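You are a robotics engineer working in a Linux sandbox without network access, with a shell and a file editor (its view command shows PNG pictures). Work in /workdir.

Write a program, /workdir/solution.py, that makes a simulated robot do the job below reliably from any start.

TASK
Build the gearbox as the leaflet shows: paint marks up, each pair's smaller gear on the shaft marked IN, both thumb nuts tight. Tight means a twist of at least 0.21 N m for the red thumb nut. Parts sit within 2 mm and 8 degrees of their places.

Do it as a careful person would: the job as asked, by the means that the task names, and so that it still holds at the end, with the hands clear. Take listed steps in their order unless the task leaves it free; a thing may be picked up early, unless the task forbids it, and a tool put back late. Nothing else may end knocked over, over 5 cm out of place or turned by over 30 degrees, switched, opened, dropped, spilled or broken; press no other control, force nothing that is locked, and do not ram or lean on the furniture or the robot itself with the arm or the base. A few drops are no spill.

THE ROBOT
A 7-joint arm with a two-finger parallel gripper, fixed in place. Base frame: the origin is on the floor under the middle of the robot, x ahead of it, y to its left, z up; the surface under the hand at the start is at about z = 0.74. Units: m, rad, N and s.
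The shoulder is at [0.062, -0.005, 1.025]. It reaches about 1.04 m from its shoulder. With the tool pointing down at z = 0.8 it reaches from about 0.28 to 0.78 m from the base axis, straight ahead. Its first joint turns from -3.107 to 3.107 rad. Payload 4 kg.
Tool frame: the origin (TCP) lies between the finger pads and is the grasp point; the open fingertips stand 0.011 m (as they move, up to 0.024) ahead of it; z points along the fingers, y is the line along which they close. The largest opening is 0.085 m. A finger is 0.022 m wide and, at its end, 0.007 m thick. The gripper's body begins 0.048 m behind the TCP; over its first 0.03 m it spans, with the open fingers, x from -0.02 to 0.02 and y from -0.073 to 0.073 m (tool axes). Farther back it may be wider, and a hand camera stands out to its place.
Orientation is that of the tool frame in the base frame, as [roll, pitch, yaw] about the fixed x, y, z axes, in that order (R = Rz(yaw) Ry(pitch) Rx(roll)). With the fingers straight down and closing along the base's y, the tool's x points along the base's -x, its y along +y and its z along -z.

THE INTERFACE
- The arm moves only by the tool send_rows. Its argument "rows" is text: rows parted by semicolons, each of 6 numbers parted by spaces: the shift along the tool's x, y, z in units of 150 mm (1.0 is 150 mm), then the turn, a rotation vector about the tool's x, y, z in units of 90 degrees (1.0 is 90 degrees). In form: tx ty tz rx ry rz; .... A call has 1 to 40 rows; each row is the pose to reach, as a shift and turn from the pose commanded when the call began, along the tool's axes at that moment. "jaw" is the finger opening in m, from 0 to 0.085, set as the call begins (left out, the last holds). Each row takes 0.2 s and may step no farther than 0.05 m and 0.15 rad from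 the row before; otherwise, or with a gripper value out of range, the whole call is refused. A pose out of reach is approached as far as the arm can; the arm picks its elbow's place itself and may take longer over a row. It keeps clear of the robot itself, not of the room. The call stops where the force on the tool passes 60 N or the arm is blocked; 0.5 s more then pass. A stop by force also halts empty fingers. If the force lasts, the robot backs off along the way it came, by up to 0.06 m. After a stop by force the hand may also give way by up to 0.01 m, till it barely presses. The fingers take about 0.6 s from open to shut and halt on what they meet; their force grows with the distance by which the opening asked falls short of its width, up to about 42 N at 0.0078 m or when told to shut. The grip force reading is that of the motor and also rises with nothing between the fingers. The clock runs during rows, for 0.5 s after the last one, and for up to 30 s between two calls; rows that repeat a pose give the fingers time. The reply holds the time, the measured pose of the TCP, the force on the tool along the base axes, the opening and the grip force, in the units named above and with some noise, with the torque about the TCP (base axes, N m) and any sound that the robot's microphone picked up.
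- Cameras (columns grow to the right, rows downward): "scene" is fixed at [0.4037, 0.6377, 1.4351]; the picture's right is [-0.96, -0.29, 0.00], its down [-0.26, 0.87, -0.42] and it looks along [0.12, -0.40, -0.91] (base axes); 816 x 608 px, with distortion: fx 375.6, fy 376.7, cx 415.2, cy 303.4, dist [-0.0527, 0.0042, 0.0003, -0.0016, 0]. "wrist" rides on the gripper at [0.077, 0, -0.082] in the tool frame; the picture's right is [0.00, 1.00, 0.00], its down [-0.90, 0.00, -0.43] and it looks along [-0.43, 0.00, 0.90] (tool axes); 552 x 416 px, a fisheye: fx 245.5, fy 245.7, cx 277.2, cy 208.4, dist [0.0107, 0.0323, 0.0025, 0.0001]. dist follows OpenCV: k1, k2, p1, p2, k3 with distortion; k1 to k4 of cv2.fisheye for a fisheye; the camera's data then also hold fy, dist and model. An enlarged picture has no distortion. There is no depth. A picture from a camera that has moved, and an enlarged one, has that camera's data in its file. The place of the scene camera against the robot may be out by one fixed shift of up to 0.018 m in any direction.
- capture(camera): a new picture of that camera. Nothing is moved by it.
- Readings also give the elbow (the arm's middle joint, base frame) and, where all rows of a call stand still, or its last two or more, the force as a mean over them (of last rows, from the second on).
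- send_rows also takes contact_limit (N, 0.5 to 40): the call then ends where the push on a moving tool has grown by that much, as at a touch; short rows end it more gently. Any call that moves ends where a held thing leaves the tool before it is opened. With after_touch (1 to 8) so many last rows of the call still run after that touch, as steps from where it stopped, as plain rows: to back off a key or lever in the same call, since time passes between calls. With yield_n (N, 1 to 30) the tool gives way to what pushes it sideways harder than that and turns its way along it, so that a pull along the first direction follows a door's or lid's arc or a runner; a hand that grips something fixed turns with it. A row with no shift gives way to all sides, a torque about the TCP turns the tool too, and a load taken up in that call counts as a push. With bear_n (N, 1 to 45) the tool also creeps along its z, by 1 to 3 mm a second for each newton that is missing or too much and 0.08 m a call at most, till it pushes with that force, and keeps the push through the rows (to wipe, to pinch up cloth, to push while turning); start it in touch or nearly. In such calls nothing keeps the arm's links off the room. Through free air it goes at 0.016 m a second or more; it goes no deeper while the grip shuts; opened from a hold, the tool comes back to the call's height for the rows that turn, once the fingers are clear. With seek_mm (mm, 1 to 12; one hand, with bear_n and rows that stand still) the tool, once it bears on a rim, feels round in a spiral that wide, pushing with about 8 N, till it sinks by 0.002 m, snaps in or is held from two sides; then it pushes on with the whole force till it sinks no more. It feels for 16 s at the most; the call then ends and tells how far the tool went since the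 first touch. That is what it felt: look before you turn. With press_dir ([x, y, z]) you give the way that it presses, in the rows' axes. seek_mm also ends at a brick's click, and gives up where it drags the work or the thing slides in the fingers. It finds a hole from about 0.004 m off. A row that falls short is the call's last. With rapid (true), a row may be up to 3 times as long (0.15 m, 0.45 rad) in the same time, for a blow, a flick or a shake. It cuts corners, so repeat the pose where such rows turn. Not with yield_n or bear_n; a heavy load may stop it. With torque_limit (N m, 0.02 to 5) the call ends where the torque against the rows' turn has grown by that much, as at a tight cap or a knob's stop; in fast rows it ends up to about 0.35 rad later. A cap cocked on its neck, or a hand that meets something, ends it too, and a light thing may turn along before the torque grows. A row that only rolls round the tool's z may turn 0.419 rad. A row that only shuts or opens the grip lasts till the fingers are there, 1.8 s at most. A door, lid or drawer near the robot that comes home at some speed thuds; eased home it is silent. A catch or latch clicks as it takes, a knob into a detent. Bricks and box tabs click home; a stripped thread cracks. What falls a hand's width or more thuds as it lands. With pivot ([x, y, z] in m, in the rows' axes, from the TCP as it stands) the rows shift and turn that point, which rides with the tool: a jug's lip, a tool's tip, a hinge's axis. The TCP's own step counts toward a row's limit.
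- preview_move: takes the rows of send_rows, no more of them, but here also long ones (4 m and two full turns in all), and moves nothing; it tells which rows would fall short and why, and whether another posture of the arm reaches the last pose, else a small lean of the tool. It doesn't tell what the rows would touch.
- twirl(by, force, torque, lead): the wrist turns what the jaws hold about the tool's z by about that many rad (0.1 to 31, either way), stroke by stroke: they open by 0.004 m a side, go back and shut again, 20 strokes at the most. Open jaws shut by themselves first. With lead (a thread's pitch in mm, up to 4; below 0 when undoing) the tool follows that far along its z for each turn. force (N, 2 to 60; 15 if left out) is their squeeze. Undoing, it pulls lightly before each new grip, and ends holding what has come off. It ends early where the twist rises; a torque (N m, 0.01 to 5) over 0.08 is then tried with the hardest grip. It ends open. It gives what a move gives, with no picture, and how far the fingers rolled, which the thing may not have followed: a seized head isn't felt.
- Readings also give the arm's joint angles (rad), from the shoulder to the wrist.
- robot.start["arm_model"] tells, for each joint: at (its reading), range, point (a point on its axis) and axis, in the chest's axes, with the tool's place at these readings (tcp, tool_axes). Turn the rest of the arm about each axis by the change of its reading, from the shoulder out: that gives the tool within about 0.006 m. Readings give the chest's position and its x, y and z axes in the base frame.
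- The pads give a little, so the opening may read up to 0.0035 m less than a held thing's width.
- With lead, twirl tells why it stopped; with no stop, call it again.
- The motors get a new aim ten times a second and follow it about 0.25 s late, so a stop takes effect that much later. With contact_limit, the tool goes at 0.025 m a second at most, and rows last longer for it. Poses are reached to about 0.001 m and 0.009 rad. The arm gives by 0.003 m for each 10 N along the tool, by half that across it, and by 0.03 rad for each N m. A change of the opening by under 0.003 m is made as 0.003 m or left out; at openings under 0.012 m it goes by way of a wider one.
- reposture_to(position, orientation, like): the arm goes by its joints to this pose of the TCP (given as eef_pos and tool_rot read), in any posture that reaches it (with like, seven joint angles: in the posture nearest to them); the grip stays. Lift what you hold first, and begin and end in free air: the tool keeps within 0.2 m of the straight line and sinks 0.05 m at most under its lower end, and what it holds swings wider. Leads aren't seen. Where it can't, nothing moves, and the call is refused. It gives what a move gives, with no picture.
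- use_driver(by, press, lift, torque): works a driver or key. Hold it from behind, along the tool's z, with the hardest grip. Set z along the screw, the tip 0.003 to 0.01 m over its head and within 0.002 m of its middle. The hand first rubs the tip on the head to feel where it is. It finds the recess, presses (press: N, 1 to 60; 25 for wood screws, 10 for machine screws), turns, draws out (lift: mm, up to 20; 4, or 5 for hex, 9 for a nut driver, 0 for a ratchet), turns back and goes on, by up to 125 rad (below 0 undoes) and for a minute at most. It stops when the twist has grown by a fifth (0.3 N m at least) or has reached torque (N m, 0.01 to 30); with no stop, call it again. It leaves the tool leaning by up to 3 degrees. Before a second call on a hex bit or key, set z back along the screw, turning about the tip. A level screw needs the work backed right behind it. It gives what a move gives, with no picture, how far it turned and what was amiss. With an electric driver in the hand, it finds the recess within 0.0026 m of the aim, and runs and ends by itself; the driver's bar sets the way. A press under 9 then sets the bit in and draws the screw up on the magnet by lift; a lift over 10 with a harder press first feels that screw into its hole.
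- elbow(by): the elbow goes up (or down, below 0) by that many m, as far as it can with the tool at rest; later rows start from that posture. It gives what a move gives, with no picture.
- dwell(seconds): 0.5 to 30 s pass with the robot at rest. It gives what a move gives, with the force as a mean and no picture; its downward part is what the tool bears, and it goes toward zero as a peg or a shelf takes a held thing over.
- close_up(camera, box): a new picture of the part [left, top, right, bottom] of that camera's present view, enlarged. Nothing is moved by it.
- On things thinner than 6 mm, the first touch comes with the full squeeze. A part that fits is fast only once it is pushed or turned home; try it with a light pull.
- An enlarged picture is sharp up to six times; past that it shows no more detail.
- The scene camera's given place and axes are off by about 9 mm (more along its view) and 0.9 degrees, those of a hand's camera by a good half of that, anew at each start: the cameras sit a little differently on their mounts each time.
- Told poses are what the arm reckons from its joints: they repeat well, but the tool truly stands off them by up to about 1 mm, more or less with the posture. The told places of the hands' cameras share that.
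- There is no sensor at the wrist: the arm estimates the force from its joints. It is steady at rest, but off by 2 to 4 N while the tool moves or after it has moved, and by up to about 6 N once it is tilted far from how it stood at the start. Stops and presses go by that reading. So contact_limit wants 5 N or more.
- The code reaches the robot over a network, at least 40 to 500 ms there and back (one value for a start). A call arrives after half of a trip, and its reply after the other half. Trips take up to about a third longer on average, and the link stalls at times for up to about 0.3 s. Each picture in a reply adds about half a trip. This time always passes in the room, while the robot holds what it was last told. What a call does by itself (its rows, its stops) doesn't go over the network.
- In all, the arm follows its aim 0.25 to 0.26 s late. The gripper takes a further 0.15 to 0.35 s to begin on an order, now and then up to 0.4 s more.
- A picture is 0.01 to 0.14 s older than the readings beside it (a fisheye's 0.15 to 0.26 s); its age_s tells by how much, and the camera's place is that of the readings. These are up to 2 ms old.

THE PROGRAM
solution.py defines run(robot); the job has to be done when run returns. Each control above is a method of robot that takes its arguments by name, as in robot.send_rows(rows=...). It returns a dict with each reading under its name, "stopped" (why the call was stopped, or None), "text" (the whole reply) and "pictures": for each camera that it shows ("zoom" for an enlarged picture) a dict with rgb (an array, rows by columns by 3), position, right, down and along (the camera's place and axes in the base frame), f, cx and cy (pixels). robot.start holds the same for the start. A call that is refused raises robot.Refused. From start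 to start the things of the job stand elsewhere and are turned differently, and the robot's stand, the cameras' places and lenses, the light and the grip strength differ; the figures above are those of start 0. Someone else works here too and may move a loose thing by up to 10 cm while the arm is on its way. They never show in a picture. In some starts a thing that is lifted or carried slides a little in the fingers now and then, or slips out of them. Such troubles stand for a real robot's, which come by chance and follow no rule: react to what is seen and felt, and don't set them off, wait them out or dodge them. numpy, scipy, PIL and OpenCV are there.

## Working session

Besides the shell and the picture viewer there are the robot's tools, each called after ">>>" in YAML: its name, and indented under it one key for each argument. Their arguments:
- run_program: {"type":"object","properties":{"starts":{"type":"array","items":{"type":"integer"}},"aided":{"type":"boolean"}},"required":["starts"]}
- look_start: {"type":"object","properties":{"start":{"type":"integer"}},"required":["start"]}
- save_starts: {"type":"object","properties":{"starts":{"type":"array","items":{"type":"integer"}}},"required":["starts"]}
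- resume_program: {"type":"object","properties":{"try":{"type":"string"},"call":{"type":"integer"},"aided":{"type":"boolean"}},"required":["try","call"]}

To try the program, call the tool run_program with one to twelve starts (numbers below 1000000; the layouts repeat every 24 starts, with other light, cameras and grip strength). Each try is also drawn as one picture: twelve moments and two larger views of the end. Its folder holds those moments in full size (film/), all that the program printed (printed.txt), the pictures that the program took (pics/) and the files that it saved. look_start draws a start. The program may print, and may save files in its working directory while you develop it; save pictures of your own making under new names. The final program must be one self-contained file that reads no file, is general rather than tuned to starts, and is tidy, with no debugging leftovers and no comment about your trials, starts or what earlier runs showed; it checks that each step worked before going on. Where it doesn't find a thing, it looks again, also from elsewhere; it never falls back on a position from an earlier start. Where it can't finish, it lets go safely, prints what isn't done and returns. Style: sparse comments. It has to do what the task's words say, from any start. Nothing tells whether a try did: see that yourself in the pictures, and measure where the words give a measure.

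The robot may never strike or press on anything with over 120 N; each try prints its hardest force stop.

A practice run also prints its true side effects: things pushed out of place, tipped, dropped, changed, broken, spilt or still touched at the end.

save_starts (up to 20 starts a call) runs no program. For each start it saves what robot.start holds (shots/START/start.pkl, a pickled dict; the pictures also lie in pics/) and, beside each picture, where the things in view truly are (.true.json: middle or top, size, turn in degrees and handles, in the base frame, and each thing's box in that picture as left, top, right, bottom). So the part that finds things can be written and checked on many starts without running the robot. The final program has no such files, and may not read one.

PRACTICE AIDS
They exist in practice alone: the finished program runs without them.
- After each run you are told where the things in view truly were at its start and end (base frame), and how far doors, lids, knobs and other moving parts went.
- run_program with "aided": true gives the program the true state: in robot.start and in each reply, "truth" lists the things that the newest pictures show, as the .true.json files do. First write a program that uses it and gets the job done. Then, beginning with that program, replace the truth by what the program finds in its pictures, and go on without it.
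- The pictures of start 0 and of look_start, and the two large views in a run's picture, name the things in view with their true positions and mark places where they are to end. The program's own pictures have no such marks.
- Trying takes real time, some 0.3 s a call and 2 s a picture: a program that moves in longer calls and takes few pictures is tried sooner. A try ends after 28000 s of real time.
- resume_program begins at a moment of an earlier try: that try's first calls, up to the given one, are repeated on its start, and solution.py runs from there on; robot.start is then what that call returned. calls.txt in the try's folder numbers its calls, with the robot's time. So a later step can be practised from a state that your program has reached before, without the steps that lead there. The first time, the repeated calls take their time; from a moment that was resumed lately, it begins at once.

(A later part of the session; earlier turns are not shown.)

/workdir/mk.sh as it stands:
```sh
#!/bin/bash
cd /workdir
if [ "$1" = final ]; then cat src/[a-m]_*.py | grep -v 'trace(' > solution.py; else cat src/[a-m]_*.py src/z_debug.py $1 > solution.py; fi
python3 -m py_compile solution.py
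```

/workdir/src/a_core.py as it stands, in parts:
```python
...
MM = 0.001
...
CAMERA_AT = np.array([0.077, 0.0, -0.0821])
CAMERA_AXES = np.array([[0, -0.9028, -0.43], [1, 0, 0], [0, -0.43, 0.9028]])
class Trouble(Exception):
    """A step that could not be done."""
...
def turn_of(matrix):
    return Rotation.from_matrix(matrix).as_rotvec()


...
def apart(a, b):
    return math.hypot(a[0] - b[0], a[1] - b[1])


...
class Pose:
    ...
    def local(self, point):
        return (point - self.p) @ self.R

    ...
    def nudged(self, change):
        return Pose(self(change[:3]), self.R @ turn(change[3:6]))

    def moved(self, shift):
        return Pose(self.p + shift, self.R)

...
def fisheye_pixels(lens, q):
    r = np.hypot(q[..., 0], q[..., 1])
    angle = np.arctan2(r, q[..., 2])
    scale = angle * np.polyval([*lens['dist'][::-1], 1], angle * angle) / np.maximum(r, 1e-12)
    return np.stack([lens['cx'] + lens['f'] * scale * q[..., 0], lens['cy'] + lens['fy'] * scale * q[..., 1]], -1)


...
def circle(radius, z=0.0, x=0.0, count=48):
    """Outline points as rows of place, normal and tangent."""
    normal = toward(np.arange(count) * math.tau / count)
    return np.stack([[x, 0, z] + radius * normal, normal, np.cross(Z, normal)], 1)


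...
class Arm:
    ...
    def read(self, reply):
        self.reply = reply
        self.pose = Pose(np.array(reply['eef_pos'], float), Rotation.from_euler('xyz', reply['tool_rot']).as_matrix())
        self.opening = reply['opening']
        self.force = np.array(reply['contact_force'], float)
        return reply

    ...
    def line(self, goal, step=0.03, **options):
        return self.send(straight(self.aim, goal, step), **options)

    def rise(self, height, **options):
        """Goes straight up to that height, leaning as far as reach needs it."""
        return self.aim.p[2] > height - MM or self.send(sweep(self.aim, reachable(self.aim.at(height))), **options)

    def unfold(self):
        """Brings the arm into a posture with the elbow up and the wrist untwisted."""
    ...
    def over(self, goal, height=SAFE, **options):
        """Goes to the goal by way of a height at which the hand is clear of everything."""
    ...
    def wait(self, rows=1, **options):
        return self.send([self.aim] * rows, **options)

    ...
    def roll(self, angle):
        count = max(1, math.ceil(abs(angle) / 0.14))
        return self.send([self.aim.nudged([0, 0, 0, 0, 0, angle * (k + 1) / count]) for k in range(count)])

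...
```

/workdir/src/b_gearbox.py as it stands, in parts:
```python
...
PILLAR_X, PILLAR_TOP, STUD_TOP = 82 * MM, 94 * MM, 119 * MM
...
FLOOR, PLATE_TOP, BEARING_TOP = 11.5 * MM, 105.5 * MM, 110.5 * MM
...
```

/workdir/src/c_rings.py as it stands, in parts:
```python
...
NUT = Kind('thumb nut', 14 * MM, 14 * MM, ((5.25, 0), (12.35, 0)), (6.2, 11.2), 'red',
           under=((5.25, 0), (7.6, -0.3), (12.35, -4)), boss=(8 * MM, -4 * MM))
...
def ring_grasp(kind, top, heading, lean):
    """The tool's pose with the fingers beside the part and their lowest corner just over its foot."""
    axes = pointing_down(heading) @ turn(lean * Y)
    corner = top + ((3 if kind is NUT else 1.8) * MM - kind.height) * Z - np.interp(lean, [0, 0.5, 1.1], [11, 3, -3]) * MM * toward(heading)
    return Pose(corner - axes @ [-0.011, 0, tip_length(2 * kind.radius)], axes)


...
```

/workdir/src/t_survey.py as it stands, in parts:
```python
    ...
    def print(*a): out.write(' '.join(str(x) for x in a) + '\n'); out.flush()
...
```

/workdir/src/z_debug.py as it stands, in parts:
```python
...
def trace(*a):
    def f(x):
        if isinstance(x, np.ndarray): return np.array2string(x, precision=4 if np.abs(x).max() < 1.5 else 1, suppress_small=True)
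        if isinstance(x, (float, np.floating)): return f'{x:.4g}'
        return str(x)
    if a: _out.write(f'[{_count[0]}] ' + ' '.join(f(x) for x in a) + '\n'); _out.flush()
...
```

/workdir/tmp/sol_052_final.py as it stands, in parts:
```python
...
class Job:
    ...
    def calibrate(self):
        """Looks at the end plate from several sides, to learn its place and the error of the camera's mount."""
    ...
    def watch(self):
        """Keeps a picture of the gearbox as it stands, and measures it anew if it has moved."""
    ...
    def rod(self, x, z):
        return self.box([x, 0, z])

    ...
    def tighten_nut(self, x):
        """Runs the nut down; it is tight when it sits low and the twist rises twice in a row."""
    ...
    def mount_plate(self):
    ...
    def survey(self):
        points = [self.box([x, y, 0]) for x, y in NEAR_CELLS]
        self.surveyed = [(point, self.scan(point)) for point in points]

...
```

>>> run_program:
  starts: [80,81,83,84,85,87,88,89]
  aided: true

```text
start 80: the program ran to its end; ended at 807 s after 368 calls; force stops 0; side effects: none; picture: runs/058_start80/film.png
truly, at the start (base frame, m): gearbox end plate middle [0.519, 0.325, 0.806], turned -51.0 degrees; bronze bush middle [0.562, 0.103, 0.748], turned -45.0 degrees; bronze bush middle [0.673, 0.139, 0.748], turned 61.0 degrees; small red marked gear middle [0.214, 0.331, 0.746], turned -158.0 degrees; large red marked gear middle [0.27, 0.624, 0.75], turned -45.0 degrees; small yellow marked gear middle [0.128, 0.609, 0.746], turned 24.0 degrees; large yellow marked gear middle [0.339, 0.439, 0.75], turned -45.0 degrees; small green marked gear middle [0.29, 0.375, 0.75], turned -45.0 degrees; large green marked gear middle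 [0.243, 0.424, 0.75], turned -35.0 degrees; small blue marked gear middle [0.162, 0.517, 0.75], turned -124.0 degrees; large blue marked gear middle [0.334, 0.56, 0.75], turned -45.0 degrees; white marked gear middle [0.066, 0.486, 0.746], turned -179.0 degrees; white marked gear middle [0.424, 0.502, 0.75], turned -30.0 degrees; black spacer middle [0.604, 0.06, 0.75], turned -45.0 degrees; black spacer middle [0.599, 0.121, 0.75], turned -88.0 degrees; bearing plate middle [0.773, 0.177, 0.76], turned 56.0 degrees
truly, at the end (base frame, m): gearbox end plate middle [0.519, 0.325, 0.806], turned -51.0 degrees; bronze bush middle [0.562, 0.103, 0.748], turned -45.0 degrees; bronze bush middle [0.673, 0.139, 0.748], turned 61.0 degrees; small red marked gear middle [0.214, 0.331, 0.746], turned -158.0 degrees; large red marked gear middle [0.27, 0.624, 0.75], turned -45.0 degrees; small yellow marked gear middle [0.128, 0.609, 0.746], turned 24.0 degrees; large yellow marked gear middle [0.339, 0.439, 0.75], turned -45.0 degrees; small green marked gear middle [0.29, 0.375, 0.75], turned -45.0 degrees; large green marked gear middle [0.243, 0.424, 0.75], turned -35.0 degrees; small blue marked gear middle [0.162, 0.517, 0.75], turned -124.0 degrees; large blue marked gear middle [0.334, 0.56, 0.75], turned -45.0 degrees; white marked gear middle [0.066, 0.486, 0.746], turned -179.0 degrees; white marked gear middle [0.424, 0.502, 0.75], turned -30.0 degrees; black spacer middle [0.604, 0.06, 0.75], turned -45.0 degrees; black spacer middle [0.599, 0.121, 0.75], turned -88.0 degrees; bearing plate middle [0.518, 0.326, 0.852], turned 129.0 degrees

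start 81: the program ran to its end; ended at 805 s after 347 calls; force stops 0; side effects: none; picture: runs/058_start81/film.png
truly, at the start (base frame, m): gearbox end plate middle [0.628, 0.245, 0.806], turned -47.0 degrees; bronze bush middle [0.668, -0.003, 0.748], turned -45.0 degrees; bronze bush middle [0.752, -0.012, 0.748], turned 69.0 degrees; small red marked gear middle [0.263, 0.288, 0.746], turned 35.0 degrees; large red marked gear middle [0.382, 0.501, 0.75], turned 112.0 degrees; small yellow marked gear middle [0.163, 0.431, 0.746], turned -146.0 degrees; large yellow marked gear middle [0.445, 0.333, 0.75], turned -45.0 degrees; small green marked gear middle [0.396, 0.269, 0.75], turned -45.0 degrees; large green marked gear middle [0.318, 0.46, 0.75], turned -45.0 degrees; small blue marked gear middle [0.21, 0.343, 0.746], turned -31.0 degrees; large blue marked gear middle [0.455, 0.592, 0.746], turned -134.0 degrees; white marked gear middle [0.316, 0.237, 0.746], turned 53.0 degrees; white marked gear middle [0.53, 0.379, 0.75], turned 88.0 degrees; black spacer middle [0.711, -0.046, 0.75], turned -45.0 degrees; black spacer middle [0.952, -0.129, 0.746], turned 161.0 degrees; bearing plate middle [0.841, 0.043, 0.758], turned -45.0 degrees
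truly, at the end (base frame, m): gearbox end plate middle [0.628, 0.244, 0.806], turned -47.0 degrees; bronze bush middle [0.668, -0.003, 0.748], turned -45.0 degrees; bronze bush middle [0.752, -0.012, 0.748], turned 69.0 degrees; small red marked gear middle [0.263, 0.288, 0.746], turned 35.0 degrees; large red marked gear middle [0.382, 0.501, 0.75], turned 112.0 degrees; small yellow marked gear middle [0.163, 0.431, 0.746], turned -146.0 degrees; large yellow marked gear middle [0.445, 0.333, 0.75], turned -45.0 degrees; small green marked gear middle [0.396, 0.269, 0.75], turned -45.0 degrees; large green marked gear middle [0.318, 0.46, 0.75], turned -45.0 degrees; small blue marked gear middle [0.21, 0.343, 0.746], turned -31.0 degrees; large blue marked gear middle [0.455, 0.592, 0.746], turned -134.0 degrees; white marked gear middle [0.316, 0.237, 0.746], turned 53.0 degrees; white marked gear middle [0.53, 0.379, 0.75], turned 88.0 degrees; black spacer middle [0.711, -0.046, 0.75], turned -45.0 degrees; black spacer middle [0.952, -0.129, 0.746], turned 161.0 degrees; bearing plate middle [0.628, 0.243, 0.852], turned -47.0 degrees

start 83: the program ran to its end; ended at 848 s after 359 calls; force stops 0; side effects: none; picture: runs/058_start83/film.png
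truly, at the start (base frame, m): gearbox end plate middle [0.551, 0.302, 0.806], turned -48.0 degrees; bronze bush middle [0.597, 0.067, 0.748], turned -45.0 degrees; bronze bush middle [0.672, 0.142, 0.748], turned 150.0 degrees; small red marked gear middle [0.2, 0.43, 0.75], turned -50.0 degrees; large red marked gear middle [0.432, 0.579, 0.746], turned -111.0 degrees; small yellow marked gear middle [0.244, 0.516, 0.75], turned -31.0 degrees; large yellow marked gear middle [0.373, 0.406, 0.75], turned -48.0 degrees; small green marked gear middle [0.32, 0.345, 0.75], turned -48.0 degrees; large green marked gear middle [0.113, 0.444, 0.746], turned 92.0 degrees; small blue marked gear middle [0.168, 0.512, 0.75], turned 106.0 degrees; large blue marked gear middle [0.373, 0.527, 0.75], turned -48.0 degrees; white marked gear middle [0.298, 0.463, 0.75], turned 45.0 degrees; white marked gear middle [0.434, 0.46, 0.75], turned -48.0 degrees; black spacer middle [0.64, 0.025, 0.75], turned -45.0 degrees; black spacer middle [0.779, 0.047, 0.75], turned 43.0 degrees; bearing plate middle [0.803, 0.183, 0.758], turned -127.0 degrees
truly, at the end (base frame, m): gearbox end plate middle [0.551, 0.302, 0.806], turned -48.0 degrees; bronze bush middle [0.597, 0.067, 0.748], turned -45.0 degrees; bronze bush middle [0.672, 0.142, 0.748], turned 150.0 degrees; small red marked gear middle [0.2, 0.43, 0.75], turned -50.0 degrees; large red marked gear middle [0.432, 0.579, 0.746], turned -111.0 degrees; small yellow marked gear middle [0.244, 0.516, 0.75], turned -31.0 degrees; large yellow marked gear middle [0.373, 0.406, 0.75], turned -48.0 degrees; small green marked gear middle [0.32, 0.345, 0.75], turned -48.0 degrees; large green marked gear middle [0.113, 0.444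, 0.746], turned 92.0 degrees; small blue marked gear middle [0.168, 0.512, 0.75], turned 106.0 degrees; large blue marked gear middle [0.373, 0.527, 0.75], turned -48.0 degrees; white marked gear middle [0.298, 0.463, 0.75], turned 45.0 degrees; white marked gear middle [0.434, 0.46, 0.75], turned -48.0 degrees; black spacer middle [0.64, 0.025, 0.75], turned -45.0 degrees; black spacer middle [0.779, 0.047, 0.75], turned 43.0 degrees; bearing plate middle [0.55, 0.302, 0.852], turned -48.0 degrees

start 84: the program ran to its end; ended at 821 s after 352 calls; force stops 0; side effects: none; picture: runs/058_start84/film.png
truly, at the start (base frame, m): gearbox end plate middle [0.652, 0.324, 0.806], turned -57.0 degrees; bronze bush middle [0.688, 0.084, 0.748], turned -45.0 degrees; bronze bush middle [0.734, 0.131, 0.748], turned -45.0 degrees; small red marked gear middle [0.217, 0.481, 0.746], turned -171.0 degrees; large red marked gear middle [0.412, 0.624, 0.75], turned -45.0 degrees; small yellow marked gear middle [0.273, 0.612, 0.746], turned 104.0 degrees; large yellow marked gear middle [0.481, 0.438, 0.75], turned -45.0 degrees; small green marked gear middle [0.431, 0.375, 0.75], turned -45.0 degrees; large green marked gear middle [0.332, 0.362, 0.746], turned -92.0 degrees; small blue marked gear middle [0.325, 0.506, 0.75], turned 140.0 degrees; large blue marked gear middle [0.475, 0.56, 0.75], turned -45.0 degrees; white marked gear middle [0.373, 0.552, 0.75], turned -127.0 degrees; white marked gear middle [0.519, 0.516, 0.75], turned -45.0 degrees; black spacer middle [0.731, 0.042, 0.75], turned -45.0 degrees; black spacer middle [0.764, 0.109, 0.75], turned 60.0 degrees; bearing plate middle [0.893, 0.153, 0.759], turned -136.0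 degrees
truly, at the end (base frame, m): gearbox end plate middle [0.652, 0.324, 0.806], turned -57.0 degrees; bronze bush middle [0.688, 0.084, 0.748], turned -45.0 degrees; bronze bush middle [0.734, 0.131, 0.748], turned -45.0 degrees; small red marked gear middle [0.217, 0.481, 0.746], turned -171.0 degrees; large red marked gear middle [0.412, 0.624, 0.75], turned -45.0 degrees; small yellow marked gear middle [0.273, 0.612, 0.746], turned 104.0 degrees; large yellow marked gear middle [0.481, 0.438, 0.75], turned -45.0 degrees; small green marked gear middle [0.431, 0.375, 0.75], turned -45.0 degrees; large green marked gear middle [0.332, 0.362, 0.746], turned -92.0 degrees; small blue marked gear middle [0.325, 0.506, 0.75], turned 140.0 degrees; large blue marked gear middle [0.475, 0.56, 0.75], turned -45.0 degrees; white marked gear middle [0.373, 0.552, 0.75], turned -127.0 degrees; white marked gear middle [0.519, 0.516, 0.75], turned -45.0 degrees; black spacer middle [0.731, 0.042, 0.75], turned -45.0 degrees; black spacer middle [0.764, 0.109, 0.75], turned 60.0 degrees; bearing plate middle [0.652, 0.323, 0.852], turned 123.0 degrees

start 85: the program ran to its end; ended at 814 s after 346 calls; force stops 0; side effects: none; picture: runs/058_start85/film.png
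truly, at the start (base frame, m): gearbox end plate middle [0.546, 0.289, 0.806], turned -47.0 degrees; bronze bush middle [0.597, 0.067, 0.748], turned -45.0 degrees; bronze bush middle [0.678, 0.118, 0.748], turned 76.0 degrees; small red marked gear middle [0.136, 0.543, 0.746], turned 157.0 degrees; large red marked gear middle [0.381, 0.644, 0.746], turned -34.0 degrees; small yellow marked gear middle [0.158, 0.47, 0.75], turned 155.0 degrees; large yellow marked gear middle [0.375, 0.403, 0.75], turned -45.0 degrees; small green marked gear middle [0.325, 0.34, 0.75], turned -45.0 degrees; large green marked gear middle [0.234, 0.312, 0.746], turned 141.0 degrees; small blue marked gear middle [0.252, 0.413, 0.75], turned 159.0 degrees; large blue marked gear middle [0.31, 0.572, 0.75], turned -161.0 degrees; white marked gear middle [0.158, 0.38, 0.746], turned -67.0 degrees; white marked gear middle [0.433, 0.461, 0.75], turned -45.0 degrees; black spacer middle [0.64, 0.025, 0.75], turned -45.0 degrees; black spacer middle [0.781, -0.033, 0.75], turned -114.0 degrees; bearing plate middle [0.771, 0.113, 0.758], turned -45.0 degrees
truly, at the end (base frame, m): gearbox end plate middle [0.546, 0.289, 0.806], turned -48.0 degrees; bronze bush middle [0.597, 0.067, 0.748], turned -45.0 degrees; bronze bush middle [0.678, 0.118, 0.748], turned 76.0 degrees; small red marked gear middle [0.136, 0.543, 0.746], turned 157.0 degrees; large red marked gear middle [0.381, 0.644, 0.746], turned -34.0 degrees; small yellow marked gear middle [0.158, 0.47, 0.75], turned 155.0 degrees; large yellow marked gear middle [0.375, 0.403, 0.75], turned -45.0 degrees; small green marked gear middle [0.325, 0.34, 0.75], turned -45.0 degrees; large green marked gear middle [0.234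, 0.312, 0.746], turned 141.0 degrees; small blue marked gear middle [0.252, 0.413, 0.75], turned 159.0 degrees; large blue marked gear middle [0.31, 0.572, 0.75], turned -161.0 degrees; white marked gear middle [0.158, 0.38, 0.746], turned -67.0 degrees; white marked gear middle [0.433, 0.461, 0.75], turned -45.0 degrees; black spacer middle [0.64, 0.025, 0.75], turned -45.0 degrees; black spacer middle [0.781, -0.033, 0.75], turned -114.0 degrees; bearing plate middle [0.546, 0.288, 0.852], turned -48.0 degrees

start 87: the program ran to its end; ended at 844 s after 354 calls; force stops 0; side effects: none; picture: runs/058_start87/film.png
truly, at the start (base frame, m): gearbox end plate middle [0.621, 0.367, 0.806], turned -52.0 degrees; bronze bush middle [0.667, 0.115, 0.748], turned -41.0 degrees; bronze bush middle [0.734, 0.196, 0.748], turned -25.0 degrees; small red marked gear middle [0.285, 0.588, 0.75], turned -141.0 degrees; large red marked gear middle [0.376, 0.659, 0.75], turned -45.0 degrees; small yellow marked gear middle [0.256, 0.424, 0.746], turned 18.0 degrees; large yellow marked gear middle [0.445, 0.474, 0.75], turned -45.0 degrees; small green marked gear middle [0.396, 0.41, 0.75], turned -45.0 degrees; large green marked gear middle [0.187, 0.592, 0.746], turned 31.0 degrees; small blue marked gear middle [0.203, 0.503, 0.746], turned 142.0 degrees; large blue marked gear middle [0.423, 0.603, 0.75], turned 134.0 degrees; white marked gear middle [0.3, 0.485, 0.75], turned 42.0 degrees; white marked gear middle [0.532, 0.535, 0.75], turned -142.0 degrees; black spacer middle [0.712, 0.075, 0.75], turned -41.0 degrees; black spacer middle [0.888, 0.117, 0.75], turned 45.0 degrees; bearing plate middle [0.857, 0.216, 0.76], turned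 -37.0 degrees
truly, at the end (base frame, m): gearbox end plate middle [0.621, 0.367, 0.806], turned -52.0 degrees; bronze bush middle [0.667, 0.115, 0.748], turned -41.0 degrees; bronze bush middle [0.734, 0.196, 0.748], turned -25.0 degrees; small red marked gear middle [0.285, 0.588, 0.75], turned -141.0 degrees; large red marked gear middle [0.376, 0.659, 0.75], turned -45.0 degrees; small yellow marked gear middle [0.256, 0.424, 0.746], turned 18.0 degrees; large yellow marked gear middle [0.445, 0.474, 0.75], turned -45.0 degrees; small green marked gear middle [0.396, 0.41, 0.75], turned -45.0 degrees; large green marked gear middle [0.187, 0.592, 0.746], turned 31.0 degrees; small blue marked gear middle [0.203, 0.503, 0.746], turned 142.0 degrees; large blue marked gear middle [0.423, 0.603, 0.75], turned 134.0 degrees; white marked gear middle [0.3, 0.485, 0.75], turned 42.0 degrees; white marked gear middle [0.532, 0.535, 0.75], turned -142.0 degrees; black spacer middle [0.712, 0.075, 0.75], turned -41.0 degrees; black spacer middle [0.888, 0.117, 0.75], turned 45.0 degrees; bearing plate middle [0.621, 0.367, 0.852], turned -52.0 degrees

start 88: the program ran to its end; ended at 824 s after 366 calls; force stops 0; side effects: none; picture: runs/058_start88/film.png
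truly, at the start (base frame, m): gearbox end plate middle [0.562, 0.376, 0.806], turned -56.0 degrees; bronze bush middle [0.597, 0.138, 0.748], turned -45.0 degrees; bronze bush middle [0.667, 0.217, 0.748], turned 49.0 degrees; small red marked gear middle [0.3, 0.468, 0.75], turned -24.0 degrees; large red marked gear middle [0.305, 0.659, 0.75], turned -45.0 degrees; small yellow marked gear middle [0.142, 0.62, 0.746], turned -69.0 degrees; large yellow marked gear middle [0.375, 0.474, 0.75], turned -45.0 degrees; small green marked gear middle [0.325, 0.41, 0.75], turned -45.0 degrees; large green marked gear middle [0.247, 0.601, 0.75], turned -45.0 degrees; small blue marked gear middle [0.238, 0.527, 0.75], turned -132.0 degrees; large blue marked gear middle [0.361, 0.714, 0.746], turned 33.0 degrees; white marked gear middle [0.091, 0.528, 0.746], turned 75.0 degrees; white marked gear middle [0.413, 0.535, 0.75], turned -160.0 degrees; black spacer middle [0.64, 0.096, 0.75], turned -45.0 degrees; black spacer middle [0.704, 0.126, 0.75], turned 39.0 degrees; bearing plate middle [0.771, 0.184, 0.758], turned -45.0 degrees
truly, at the end (base frame, m): gearbox end plate middle [0.562, 0.375, 0.806], turned -56.0 degrees; bronze bush middle [0.597, 0.138, 0.748], turned -45.0 degrees; bronze bush middle [0.667, 0.217, 0.748], turned 49.0 degrees; small red marked gear middle [0.3, 0.468, 0.75], turned -24.0 degrees; large red marked gear middle [0.305, 0.659, 0.75], turned -45.0 degrees; small yellow marked gear middle [0.142, 0.62, 0.746], turned -69.0 degrees; large yellow marked gear middle [0.375, 0.474, 0.75], turned -45.0 degrees; small green marked gear middle [0.325, 0.41, 0.75], turned -45.0 degrees; large green marked gear middle [0.247, 0.601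, 0.75], turned -45.0 degrees; small blue marked gear middle [0.238, 0.527, 0.75], turned -132.0 degrees; large blue marked gear middle [0.361, 0.714, 0.746], turned 33.0 degrees; white marked gear middle [0.091, 0.528, 0.746], turned 75.0 degrees; white marked gear middle [0.413, 0.535, 0.75], turned -160.0 degrees; black spacer middle [0.64, 0.096, 0.75], turned -45.0 degrees; black spacer middle [0.704, 0.126, 0.75], turned 39.0 degrees; bearing plate middle [0.563, 0.375, 0.852], turned -56.0 degrees

start 89: the program ran to its end; ended at 793 s after 354 calls; force stops 0; side effects: none; picture: runs/058_start89/film.png
truly, at the start (base frame, m): gearbox end plate middle [0.556, 0.371, 0.806], turned -43.0 degrees; bronze bush middle [0.598, 0.138, 0.748], turned -45.0 degrees; bronze bush middle [0.81, 0.007, 0.744], turned -150.0 degrees; small red marked gear middle [0.177, 0.52, 0.75], turned 4.0 degrees; large red marked gear middle [0.333, 0.648, 0.75], turned 117.0 degrees; small yellow marked gear middle [0.201, 0.421, 0.746], turned -95.0 degrees; large yellow marked gear middle [0.375, 0.474, 0.75], turned -45.0 degrees; small green marked gear middle [0.325, 0.41, 0.75], turned -45.0 degrees; large green marked gear middle [0.261, 0.593, 0.75], turned -42.0 degrees; small blue marked gear middle [0.105, 0.58, 0.746], turned -148.0 degrees; large blue marked gear middle [0.418, 0.699, 0.746], turned -37.0 degrees; white marked gear middle [0.311, 0.538, 0.75], turned -45.0 degrees; white marked gear middle [0.457, 0.512, 0.75], turned 126.0 degrees; black spacer middle [0.64, 0.096, 0.75], turned -45.0 degrees; black spacer middle [0.78, 0.108, 0.75], turned 47.0 degrees; bearing plate middle [0.838, 0.232, 0.757], turned -122.0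 degrees
truly, at the end (base frame, m): gearbox end plate middle [0.556, 0.371, 0.806], turned -43.0 degrees; bronze bush middle [0.598, 0.138, 0.748], turned -45.0 degrees; bronze bush middle [0.81, 0.007, 0.744], turned -150.0 degrees; small red marked gear middle [0.177, 0.52, 0.75], turned 4.0 degrees; large red marked gear middle [0.333, 0.648, 0.75], turned 117.0 degrees; small yellow marked gear middle [0.201, 0.421, 0.746], turned -95.0 degrees; large yellow marked gear middle [0.375, 0.474, 0.75], turned -45.0 degrees; small green marked gear middle [0.325, 0.41, 0.75], turned -45.0 degrees; large green marked gear middle [0.261, 0.593, 0.75], turned -42.0 degrees; small blue marked gear middle [0.105, 0.58, 0.746], turned -148.0 degrees; large blue marked gear middle [0.418, 0.699, 0.746], turned -37.0 degrees; white marked gear middle [0.311, 0.538, 0.75], turned -45.0 degrees; white marked gear middle [0.457, 0.512, 0.75], turned 126.0 degrees; black spacer middle [0.64, 0.096, 0.75], turned -45.0 degrees; black spacer middle [0.78, 0.108, 0.75], turned 47.0 degrees; bearing plate middle [0.555, 0.371, 0.852], turned -43.0 degrees
```

```bash
cd /workdir && cat > nutfit.py <<'E'
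import sys,glob,re,numpy as np,cv2
from scipy.optimize import least_squares
panels=[]
for d in sorted(glob.glob(f'runs/{sys.argv[1]}*')):
    txt=open(d+'/out.txt').read()
    rolled=re.findall(r' twirl (\d) (\S+)',txt)
    for l in txt.split('\n'):
        if 'SOUND' in l: print(d,l)
        if 'CURVE' not in l: continue
        c=eval(l.split('CURVE ')[1].replace('np.float64',''))
        log=np.array(c['log']); 
        if c['left'] is None or c['after'] is None: off=None
        else: off=((c['left']-c['after'])-log[-1,1]+180)%360-180
        a=log[:,1]+(off or 0)   # degrees past where the program left it
        up=log[:,0]>0
        f=lambda x:x[0]+np.where(up,x[2],-x[3])*np.maximum(a-x[1],0)-log[:,2]
        x=least_squares(f,[0,-30,.01,.007],loss='soft_l1',f_scale=.07).x
        g=lambda y:f([y[0],y[1],.0095,.007])
        y=least_squares(g,[0,-30],loss='soft_l1',f_scale=.07).x
        near=up&(np.abs(a)<11)
        print(d[5:],'F',c['force'],'off',None if off is None else round(off),f'seat {x[1]:.0f} k {x[2]:.4f} {x[3]:.4f} T {-x[1]*x[2]:.2f} | fixed k: seat {y[1]:.0f} T {-y[1]*.0095:.2f} | top {a.max():.0f}')
        im=np.full((220,320,3),255,np.uint8)
        P=lambda a,t:(int(240+a*2.5),int(130-(t-x[0])*220))
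        cv2.line(im,P(-95,x[0]),P(30,x[0]),(0,0,0)); cv2.line(im,P(-95,x[0]+.21),P(30,x[0]+.21),(0,160,0)); cv2.line(im,P(0,-1),P(0,1),(0,0,0))
        for ai,(dd,_,t,_) in zip(a,log): cv2.circle(im,P(ai,t),2,(0,0,220) if dd>0 else (220,0,0),-1)
        cv2.putText(im,d[9:]+f" {c['force']}N",(5,15),0,.45,(0,0,0)); panels.append(im)
    print('    rolled',[r[1] for r in rolled])
while len(panels)%4: panels.append(panels[0]*0)
cv2.imwrite('tmp/m.png',np.vstack([np.hstack(panels[i:i+4]) for i in range(0,len(panels),4)]))
E
python3 nutfit.py 058
```

```text
058_start80 F 24.0 off None seat -18 k 0.0099 0.0184 T 0.18 | fixed k: seat -22 T 0.21 | top -1
058_start80 F 22.9 off None seat -151 k 0.0007 0.0015 T 0.11 | fixed k: seat -29 T 0.28 | top -0
    rolled ['14.14', '14.14', '10.3', '0.035', '14.49', '14.49', '9.564', '0.035']
058_start81 F 21.9 off None seat -84 k 0.0031 0.0019 T 0.26 | fixed k: seat -46 T 0.43 | top 0
058_start81 F 22.7 off None seat -72 k 0.0045 0.0024 T 0.32 | fixed k: seat -50 T 0.48 | top -0
    rolled ['14.31', '14.31', '9.861', '0.384', '14.49', '14.49', '9.128', '1.955']
058_start83 F 27.1 off None seat -29 k 0.0022 0.0098 T 0.06 | fixed k: seat -30 T 0.29 | top -0
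058_start83 F 26.5 off None seat -62 k 0.0061 0.0026 T 0.38 | fixed k: seat -46 T 0.44 | top -0
    rolled ['14.31', '14.31', '9.407', '0.035', '14.49', '14.49', '9.111', '0.384']
058_start84 F 22.1 off None seat -76 k 0.0039 0.0022 T 0.30 | fixed k: seat -51 T 0.49 | top 0
058_start84 F 21.6 off None seat -35 k 0.0000 0.0101 T 0.00 | fixed k: seat -32 T 0.31 | top 0
    rolled ['13.96', '13.79', '10.23', '0.384', '0.384', '14.14', '13.96', '10.4', '0.035']
058_start85 F 26.9 off None seat -81 k 0.0046 0.0013 T 0.37 | fixed k: seat -57 T 0.55 | top 0
058_start85 F 27.1 off None seat -110 k 0.0029 0.0014 T 0.32 | fixed k: seat -61 T 0.58 | top -0
    rolled ['14.31', '14.31', '9.582', '0.209', '14.49', '14.49', '9.582', '0.192']
058_start87 F 36.2 off None seat -16 k 0.0265 0.0142 T 0.43 | fixed k: seat -26 T 0.25 | top -1
058_start87 F 35.7 off None seat -54 k 0.0101 0.0115 T 0.55 | fixed k: seat -60 T 0.57 | top -1
    rolled ['13.96', '13.79', '9.983', '0.017', '14.14', '13.96', '9.704', '0.314']
058_start88 F 27.3 off None seat -113 k 0.0039 0.0007 T 0.44 | fixed k: seat -61 T 0.58 | top -0
058_start88 F 27.1 off None seat -77 k 0.0044 0.0027 T 0.34 | fixed k: seat -55 T 0.52 | top -0
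    rolled ['13.79', '13.79', '10.87', '0.035', '0.192', '14.14', '14.14', '9.669', '0.209']
058_start89 F 40.7 off None seat -41 k 0.0023 0.0020 T 0.10 | fixed k: seat -16 T 0.15 | top -0
058_start89 F 40.6 off None seat -31 k 0.0090 0.0058 T 0.28 | fixed k: seat -29 T 0.28 | top -0
    rolled ['14.14', '14.14', '9.669', '0.017', '14.31', '14.31', '9.844', '0.367']
```

View /workdir/tmp/m.png

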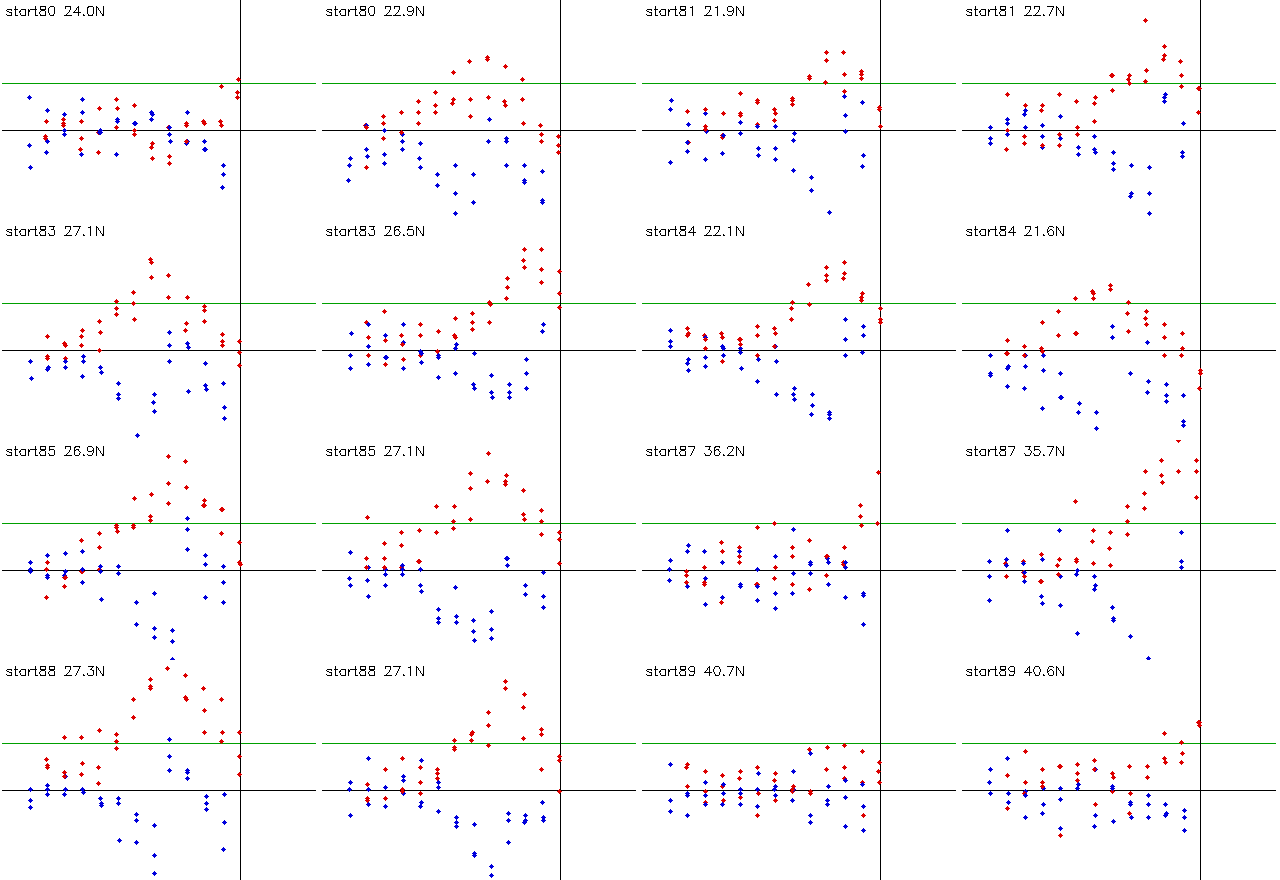

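```bash
cd /workdir; cat > src/t_nuts.py <<'E'


def _angle(self, x):
    arm = self.arm
    eye = (arm.pose @ Pose(CAMERA_AT, CAMERA_AXES)).nudged(arm.mount)
    u, v = fisheye_pixels(arm.lens, eye.local(self.rod(x, PLATE_TOP + 0.012)))
    for half in (46, 70):
        r = arm.robot.close_up(camera='wrist', box=[int(u - half), int(min(v, 415 - half) - half), int(u + half), int(min(v, 415 - half) + half)])
        got = [n['yaw'] for n in r.get('truth') or [] if 'nut' in n['name'] and apart(n['centre'], self.rod(x, 0)) < 0.02]
        if got:
            return got[0]
_excess = Job.excess
def excess(self, kind, x, seat):
    e = _excess(self, kind, x, seat)
    if kind is NUT:
        trace('YAW', x, _angle(self, x), e)
    return e
Job.excess = excess
def _check(self):
    arm = self.arm
    arm.unfold()
    if not (self.calibrate() or self.calibrate()):
        raise Trouble('the end plate could not be measured')
    self.survey()
    self.mount_plate()
    self.built = PLATE_TOP
    for x in (-PILLAR_X, PILLAR_X):
        self.tighten_nut(x)
    self.watch()
    for x in (-PILLAR_X, PILLAR_X):
        _excess(self, NUT, x, PLATE_TOP + NUT.height)
        left = _angle(self, x)
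        tool = ring_grasp(NUT, self.rod(x, PLATE_TOP + NUT.height), self.box.yaw, 0)
        arm.over(tool.moved(0.015 * Z), 0.93, jaw=2 * NUT.radius + 10 * MM)
        arm.line(tool, 3 * MM, contact_limit=8)
        arm.wait(3, jaw=0.0)
        grip_force, start, log = arm.reply['finger_force'], arm.pose, []
        arm.roll(math.radians(-91))
        for d in ([7] * 12 + [-7] * 12) * 2:
            arm.roll(math.radians(d))
            log.append((d, round(math.degrees(turn_of(start.R.T @ arm.pose.R)[2]), 1), arm.reply['moment'][2], arm.opening, _angle(self, x)))
        arm.wait(3, jaw=2 * NUT.radius + 10 * MM)
        arm.rise(0.93)
        trace('CURVE', repr(dict(x=x, left=left, force=grip_force, log=log)))
    trace('DONE')
Job.run = _check
E
./mk.sh src/t_nuts.py
```

```text
(no output)
```

>>> run_program:
  starts: [80,81,84,85,87,89]
  aided: true

```text
start 80: the program ran to its end; ended at 736 s after 471 calls; force stops 0; side effects: none; picture: runs/059_start80/film.png
truly, at the start (base frame, m): gearbox end plate middle [0.519, 0.325, 0.806], turned -51.0 degrees; bronze bush middle [0.562, 0.103, 0.748], turned -45.0 degrees; bronze bush middle [0.673, 0.139, 0.748], turned 61.0 degrees; small red marked gear middle [0.214, 0.331, 0.746], turned -158.0 degrees; large red marked gear middle [0.27, 0.624, 0.75], turned -45.0 degrees; small yellow marked gear middle [0.128, 0.609, 0.746], turned 24.0 degrees; large yellow marked gear middle [0.339, 0.439, 0.75], turned -45.0 degrees; small green marked gear middle [0.29, 0.375, 0.75], turned -45.0 degrees; large green marked gear middle [0.243, 0.424, 0.75], turned -35.0 degrees; small blue marked gear middle [0.162, 0.517, 0.75], turned -124.0 degrees; large blue marked gear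 middle [0.334, 0.56, 0.75], turned -45.0 degrees; white marked gear middle [0.066, 0.486, 0.746], turned -179.0 degrees; white marked gear middle [0.424, 0.502, 0.75], turned -30.0 degrees; black spacer middle [0.604, 0.06, 0.75], turned -45.0 degrees; black spacer middle [0.599, 0.121, 0.75], turned -88.0 degrees; bearing plate middle [0.773, 0.177, 0.76], turned 56.0 degrees
truly, at the end (base frame, m): gearbox end plate middle [0.519, 0.325, 0.806], turned -51.0 degrees; bronze bush middle [0.562, 0.103, 0.748], turned -45.0 degrees; bronze bush middle [0.673, 0.139, 0.748], turned 61.0 degrees; small red marked gear middle [0.214, 0.331, 0.746], turned -158.0 degrees; large red marked gear middle [0.27, 0.624, 0.75], turned -45.0 degrees; small yellow marked gear middle [0.128, 0.609, 0.746], turned 24.0 degrees; large yellow marked gear middle [0.339, 0.439, 0.75], turned -45.0 degrees; small green marked gear middle [0.29, 0.375, 0.75], turned -45.0 degrees; large green marked gear middle [0.243, 0.424, 0.75], turned -35.0 degrees; small blue marked gear middle [0.162, 0.517, 0.75], turned -124.0 degrees; large blue marked gear middle [0.334, 0.56, 0.75], turned -45.0 degrees; white marked gear middle [0.066, 0.486, 0.746], turned -179.0 degrees; white marked gear middle [0.424, 0.502, 0.75], turned -30.0 degrees; black spacer middle [0.604, 0.06, 0.75], turned -45.0 degrees; black spacer middle [0.599, 0.121, 0.75], turned -88.0 degrees; bearing plate middle [0.519, 0.325, 0.852], turned 129.0 degrees

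start 81: the program ran to its end; ended at 769 s after 471 calls; force stops 0; side effects: none; picture: runs/059_start81/film.png
truly, at the start (base frame, m): gearbox end plate middle [0.628, 0.245, 0.806], turned -47.0 degrees; bronze bush middle [0.668, -0.003, 0.748], turned -45.0 degrees; bronze bush middle [0.752, -0.012, 0.748], turned 69.0 degrees; small red marked gear middle [0.263, 0.288, 0.746], turned 35.0 degrees; large red marked gear middle [0.382, 0.501, 0.75], turned 112.0 degrees; small yellow marked gear middle [0.163, 0.431, 0.746], turned -146.0 degrees; large yellow marked gear middle [0.445, 0.333, 0.75], turned -45.0 degrees; small green marked gear middle [0.396, 0.269, 0.75], turned -45.0 degrees; large green marked gear middle [0.318, 0.46, 0.75], turned -45.0 degrees; small blue marked gear middle [0.21, 0.343, 0.746], turned -31.0 degrees; large blue marked gear middle [0.455, 0.592, 0.746], turned -134.0 degrees; white marked gear middle [0.316, 0.237, 0.746], turned 53.0 degrees; white marked gear middle [0.53, 0.379, 0.75], turned 88.0 degrees; black spacer middle [0.711, -0.046, 0.75], turned -45.0 degrees; black spacer middle [0.952, -0.129, 0.746], turned 161.0 degrees; bearing plate middle [0.841, 0.043, 0.758], turned -45.0 degrees
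truly, at the end (base frame, m): gearbox end plate middle [0.628, 0.245, 0.806], turned -47.0 degrees; bronze bush middle [0.668, -0.003, 0.748], turned -45.0 degrees; bronze bush middle [0.752, -0.012, 0.748], turned 69.0 degrees; small red marked gear middle [0.263, 0.288, 0.746], turned 35.0 degrees; large red marked gear middle [0.382, 0.501, 0.75], turned 112.0 degrees; small yellow marked gear middle [0.163, 0.431, 0.746], turned -146.0 degrees; large yellow marked gear middle [0.445, 0.333, 0.75], turned -45.0 degrees; small green marked gear middle [0.396, 0.269, 0.75], turned -45.0 degrees; large green marked gear middle [0.318, 0.46, 0.75], turned -45.0 degrees; small blue marked gear middle [0.21, 0.343, 0.746], turned -31.0 degrees; large blue marked gear middle [0.455, 0.592, 0.746], turned -134.0 degrees; white marked gear middle [0.316, 0.237, 0.746], turned 53.0 degrees; white marked gear middle [0.53, 0.379, 0.75], turned 88.0 degrees; black spacer middle [0.711, -0.046, 0.75], turned -45.0 degrees; black spacer middle [0.952, -0.129, 0.746], turned 161.0 degrees; bearing plate middle [0.628, 0.244, 0.852], turned -47.0 degrees

start 84: the program ran to its end; ended at 783 s after 480 calls; force stops 0; side effects: none; picture: runs/059_start84/film.png
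truly, at the start (base frame, m): gearbox end plate middle [0.652, 0.324, 0.806], turned -57.0 degrees; bronze bush middle [0.688, 0.084, 0.748], turned -45.0 degrees; bronze bush middle [0.734, 0.131, 0.748], turned -45.0 degrees; small red marked gear middle [0.217, 0.481, 0.746], turned -171.0 degrees; large red marked gear middle [0.412, 0.624, 0.75], turned -45.0 degrees; small yellow marked gear middle [0.273, 0.612, 0.746], turned 104.0 degrees; large yellow marked gear middle [0.481, 0.438, 0.75], turned -45.0 degrees; small green marked gear middle [0.431, 0.375, 0.75], turned -45.0 degrees; large green marked gear middle [0.332, 0.362, 0.746], turned -92.0 degrees; small blue marked gear middle [0.325, 0.506, 0.75], turned 140.0 degrees; large blue marked gear middle [0.475, 0.56, 0.75], turned -45.0 degrees; white marked gear middle [0.373, 0.552, 0.75], turned -127.0 degrees; white marked gear middle [0.519, 0.516, 0.75], turned -45.0 degrees; black spacer middle [0.731, 0.042, 0.75], turned -45.0 degrees; black spacer middle [0.764, 0.109, 0.75], turned 60.0 degrees; bearing plate middle [0.893, 0.153, 0.759], turned -136.0 degrees
truly, at the end (base frame, m): gearbox end plate middle [0.651, 0.323, 0.806], turned -57.0 degrees; bronze bush middle [0.688, 0.084, 0.748], turned -45.0 degrees; bronze bush middle [0.734, 0.131, 0.748], turned -45.0 degrees; small red marked gear middle [0.217, 0.481, 0.746], turned -171.0 degrees; large red marked gear middle [0.412, 0.624, 0.75], turned -45.0 degrees; small yellow marked gear middle [0.273, 0.612, 0.746], turned 104.0 degrees; large yellow marked gear middle [0.481, 0.438, 0.75], turned -45.0 degrees; small green marked gear middle [0.431, 0.375, 0.75], turned -45.0 degrees; large green marked gear middle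 [0.332, 0.362, 0.746], turned -92.0 degrees; small blue marked gear middle [0.325, 0.506, 0.75], turned 140.0 degrees; large blue marked gear middle [0.475, 0.56, 0.75], turned -45.0 degrees; white marked gear middle [0.373, 0.552, 0.75], turned -127.0 degrees; white marked gear middle [0.519, 0.516, 0.75], turned -45.0 degrees; black spacer middle [0.731, 0.042, 0.75], turned -45.0 degrees; black spacer middle [0.764, 0.109, 0.75], turned 60.0 degrees; bearing plate middle [0.651, 0.323, 0.852], turned 123.0 degrees

start 85: the program ran to its end; ended at 799 s after 476 calls; force stops 0; side effects: none; picture: runs/059_start85/film.png
truly, at the start (base frame, m): gearbox end plate middle [0.546, 0.289, 0.806], turned -47.0 degrees; bronze bush middle [0.597, 0.067, 0.748], turned -45.0 degrees; bronze bush middle [0.678, 0.118, 0.748], turned 76.0 degrees; small red marked gear middle [0.136, 0.543, 0.746], turned 157.0 degrees; large red marked gear middle [0.381, 0.644, 0.746], turned -34.0 degrees; small yellow marked gear middle [0.158, 0.47, 0.75], turned 155.0 degrees; large yellow marked gear middle [0.375, 0.403, 0.75], turned -45.0 degrees; small green marked gear middle [0.325, 0.34, 0.75], turned -45.0 degrees; large green marked gear middle [0.234, 0.312, 0.746], turned 141.0 degrees; small blue marked gear middle [0.252, 0.413, 0.75], turned 159.0 degrees; large blue marked gear middle [0.31, 0.572, 0.75], turned -161.0 degrees; white marked gear middle [0.158, 0.38, 0.746], turned -67.0 degrees; white marked gear middle [0.433, 0.461, 0.75], turned -45.0 degrees; black spacer middle [0.64, 0.025, 0.75], turned -45.0 degrees; black spacer middle [0.781, -0.033, 0.75], turned -114.0 degrees; bearing plate middle [0.771, 0.113, 0.758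], turned -45.0 degrees
truly, at the end (base frame, m): gearbox end plate middle [0.546, 0.289, 0.806], turned -47.0 degrees; bronze bush middle [0.597, 0.067, 0.748], turned -45.0 degrees; bronze bush middle [0.678, 0.118, 0.748], turned 76.0 degrees; small red marked gear middle [0.136, 0.543, 0.746], turned 157.0 degrees; large red marked gear middle [0.381, 0.644, 0.746], turned -34.0 degrees; small yellow marked gear middle [0.158, 0.47, 0.75], turned 155.0 degrees; large yellow marked gear middle [0.375, 0.403, 0.75], turned -45.0 degrees; small green marked gear middle [0.325, 0.34, 0.75], turned -45.0 degrees; large green marked gear middle [0.234, 0.312, 0.746], turned 141.0 degrees; small blue marked gear middle [0.252, 0.413, 0.75], turned 159.0 degrees; large blue marked gear middle [0.31, 0.572, 0.75], turned -161.0 degrees; white marked gear middle [0.158, 0.38, 0.746], turned -67.0 degrees; white marked gear middle [0.433, 0.461, 0.75], turned -45.0 degrees; black spacer middle [0.64, 0.025, 0.75], turned -45.0 degrees; black spacer middle [0.781, -0.033, 0.75], turned -114.0 degrees; bearing plate middle [0.545, 0.288, 0.852], turned -48.0 degrees

start 87: the program ran to its end; ended at 820 s after 472 calls; force stops 0; side effects: none; picture: runs/059_start87/film.png
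truly, at the start (base frame, m): gearbox end plate middle [0.621, 0.367, 0.806], turned -52.0 degrees; bronze bush middle [0.667, 0.115, 0.748], turned -41.0 degrees; bronze bush middle [0.734, 0.196, 0.748], turned -25.0 degrees; small red marked gear middle [0.285, 0.588, 0.75], turned -141.0 degrees; large red marked gear middle [0.376, 0.659, 0.75], turned -45.0 degrees; small yellow marked gear middle [0.256, 0.424, 0.746], turned 18.0 degrees; large yellow marked gear middle [0.445, 0.474, 0.75], turned -45.0 degrees; small green marked gear middle [0.396, 0.41, 0.75], turned -45.0 degrees; large green marked gear middle [0.187, 0.592, 0.746], turned 31.0 degrees; small blue marked gear middle [0.203, 0.503, 0.746], turned 142.0 degrees; large blue marked gear middle [0.423, 0.603, 0.75], turned 134.0 degrees; white marked gear middle [0.3, 0.485, 0.75], turned 42.0 degrees; white marked gear middle [0.532, 0.535, 0.75], turned -142.0 degrees; black spacer middle [0.712, 0.075, 0.75], turned -41.0 degrees; black spacer middle [0.888, 0.117, 0.75], turned 45.0 degrees; bearing plate middle [0.857, 0.216, 0.76], turned -37.0 degrees
truly, at the end (base frame, m): gearbox end plate middle [0.621, 0.367, 0.806], turned -52.0 degrees; bronze bush middle [0.667, 0.115, 0.748], turned -41.0 degrees; bronze bush middle [0.734, 0.196, 0.748], turned -25.0 degrees; small red marked gear middle [0.285, 0.588, 0.75], turned -141.0 degrees; large red marked gear middle [0.376, 0.659, 0.75], turned -45.0 degrees; small yellow marked gear middle [0.256, 0.424, 0.746], turned 18.0 degrees; large yellow marked gear middle [0.445, 0.474, 0.75], turned -45.0 degrees; small green marked gear middle [0.396, 0.41, 0.75], turned -45.0 degrees; large green marked gear middle [0.187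, 0.592, 0.746], turned 31.0 degrees; small blue marked gear middle [0.203, 0.503, 0.746], turned 142.0 degrees; large blue marked gear middle [0.423, 0.603, 0.75], turned 134.0 degrees; white marked gear middle [0.3, 0.485, 0.75], turned 42.0 degrees; white marked gear middle [0.532, 0.535, 0.75], turned -142.0 degrees; black spacer middle [0.712, 0.075, 0.75], turned -41.0 degrees; black spacer middle [0.888, 0.117, 0.75], turned 45.0 degrees; bearing plate middle [0.621, 0.367, 0.852], turned -52.0 degrees

start 89: the program ran to its end; ended at 802 s after 505 calls; force stops 0; side effects: none; picture: runs/059_start89/film.png
truly, at the start (base frame, m): gearbox end plate middle [0.556, 0.371, 0.806], turned -43.0 degrees; bronze bush middle [0.598, 0.138, 0.748], turned -45.0 degrees; bronze bush middle [0.81, 0.007, 0.744], turned -150.0 degrees; small red marked gear middle [0.177, 0.52, 0.75], turned 4.0 degrees; large red marked gear middle [0.333, 0.648, 0.75], turned 117.0 degrees; small yellow marked gear middle [0.201, 0.421, 0.746], turned -95.0 degrees; large yellow marked gear middle [0.375, 0.474, 0.75], turned -45.0 degrees; small green marked gear middle [0.325, 0.41, 0.75], turned -45.0 degrees; large green marked gear middle [0.261, 0.593, 0.75], turned -42.0 degrees; small blue marked gear middle [0.105, 0.58, 0.746], turned -148.0 degrees; large blue marked gear middle [0.418, 0.699, 0.746], turned -37.0 degrees; white marked gear middle [0.311, 0.538, 0.75], turned -45.0 degrees; white marked gear middle [0.457, 0.512, 0.75], turned 126.0 degrees; black spacer middle [0.64, 0.096, 0.75], turned -45.0 degrees; black spacer middle [0.78, 0.108, 0.75], turned 47.0 degrees; bearing plate middle [0.838, 0.232, 0.757], turned -122.0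 degrees
truly, at the end (base frame, m): gearbox end plate middle [0.556, 0.371, 0.806], turned -43.0 degrees; bronze bush middle [0.598, 0.138, 0.748], turned -45.0 degrees; bronze bush middle [0.81, 0.007, 0.744], turned -150.0 degrees; small red marked gear middle [0.177, 0.52, 0.75], turned 4.0 degrees; large red marked gear middle [0.333, 0.648, 0.75], turned 117.0 degrees; small yellow marked gear middle [0.201, 0.421, 0.746], turned -95.0 degrees; large yellow marked gear middle [0.375, 0.474, 0.75], turned -45.0 degrees; small green marked gear middle [0.325, 0.41, 0.75], turned -45.0 degrees; large green marked gear middle [0.261, 0.593, 0.75], turned -42.0 degrees; small blue marked gear middle [0.105, 0.58, 0.746], turned -148.0 degrees; large blue marked gear middle [0.418, 0.699, 0.746], turned -37.0 degrees; white marked gear middle [0.311, 0.538, 0.75], turned -45.0 degrees; white marked gear middle [0.457, 0.512, 0.75], turned 126.0 degrees; black spacer middle [0.64, 0.096, 0.75], turned -45.0 degrees; black spacer middle [0.78, 0.108, 0.75], turned 47.0 degrees; bearing plate middle [0.556, 0.37, 0.852], turned -43.0 degrees
```

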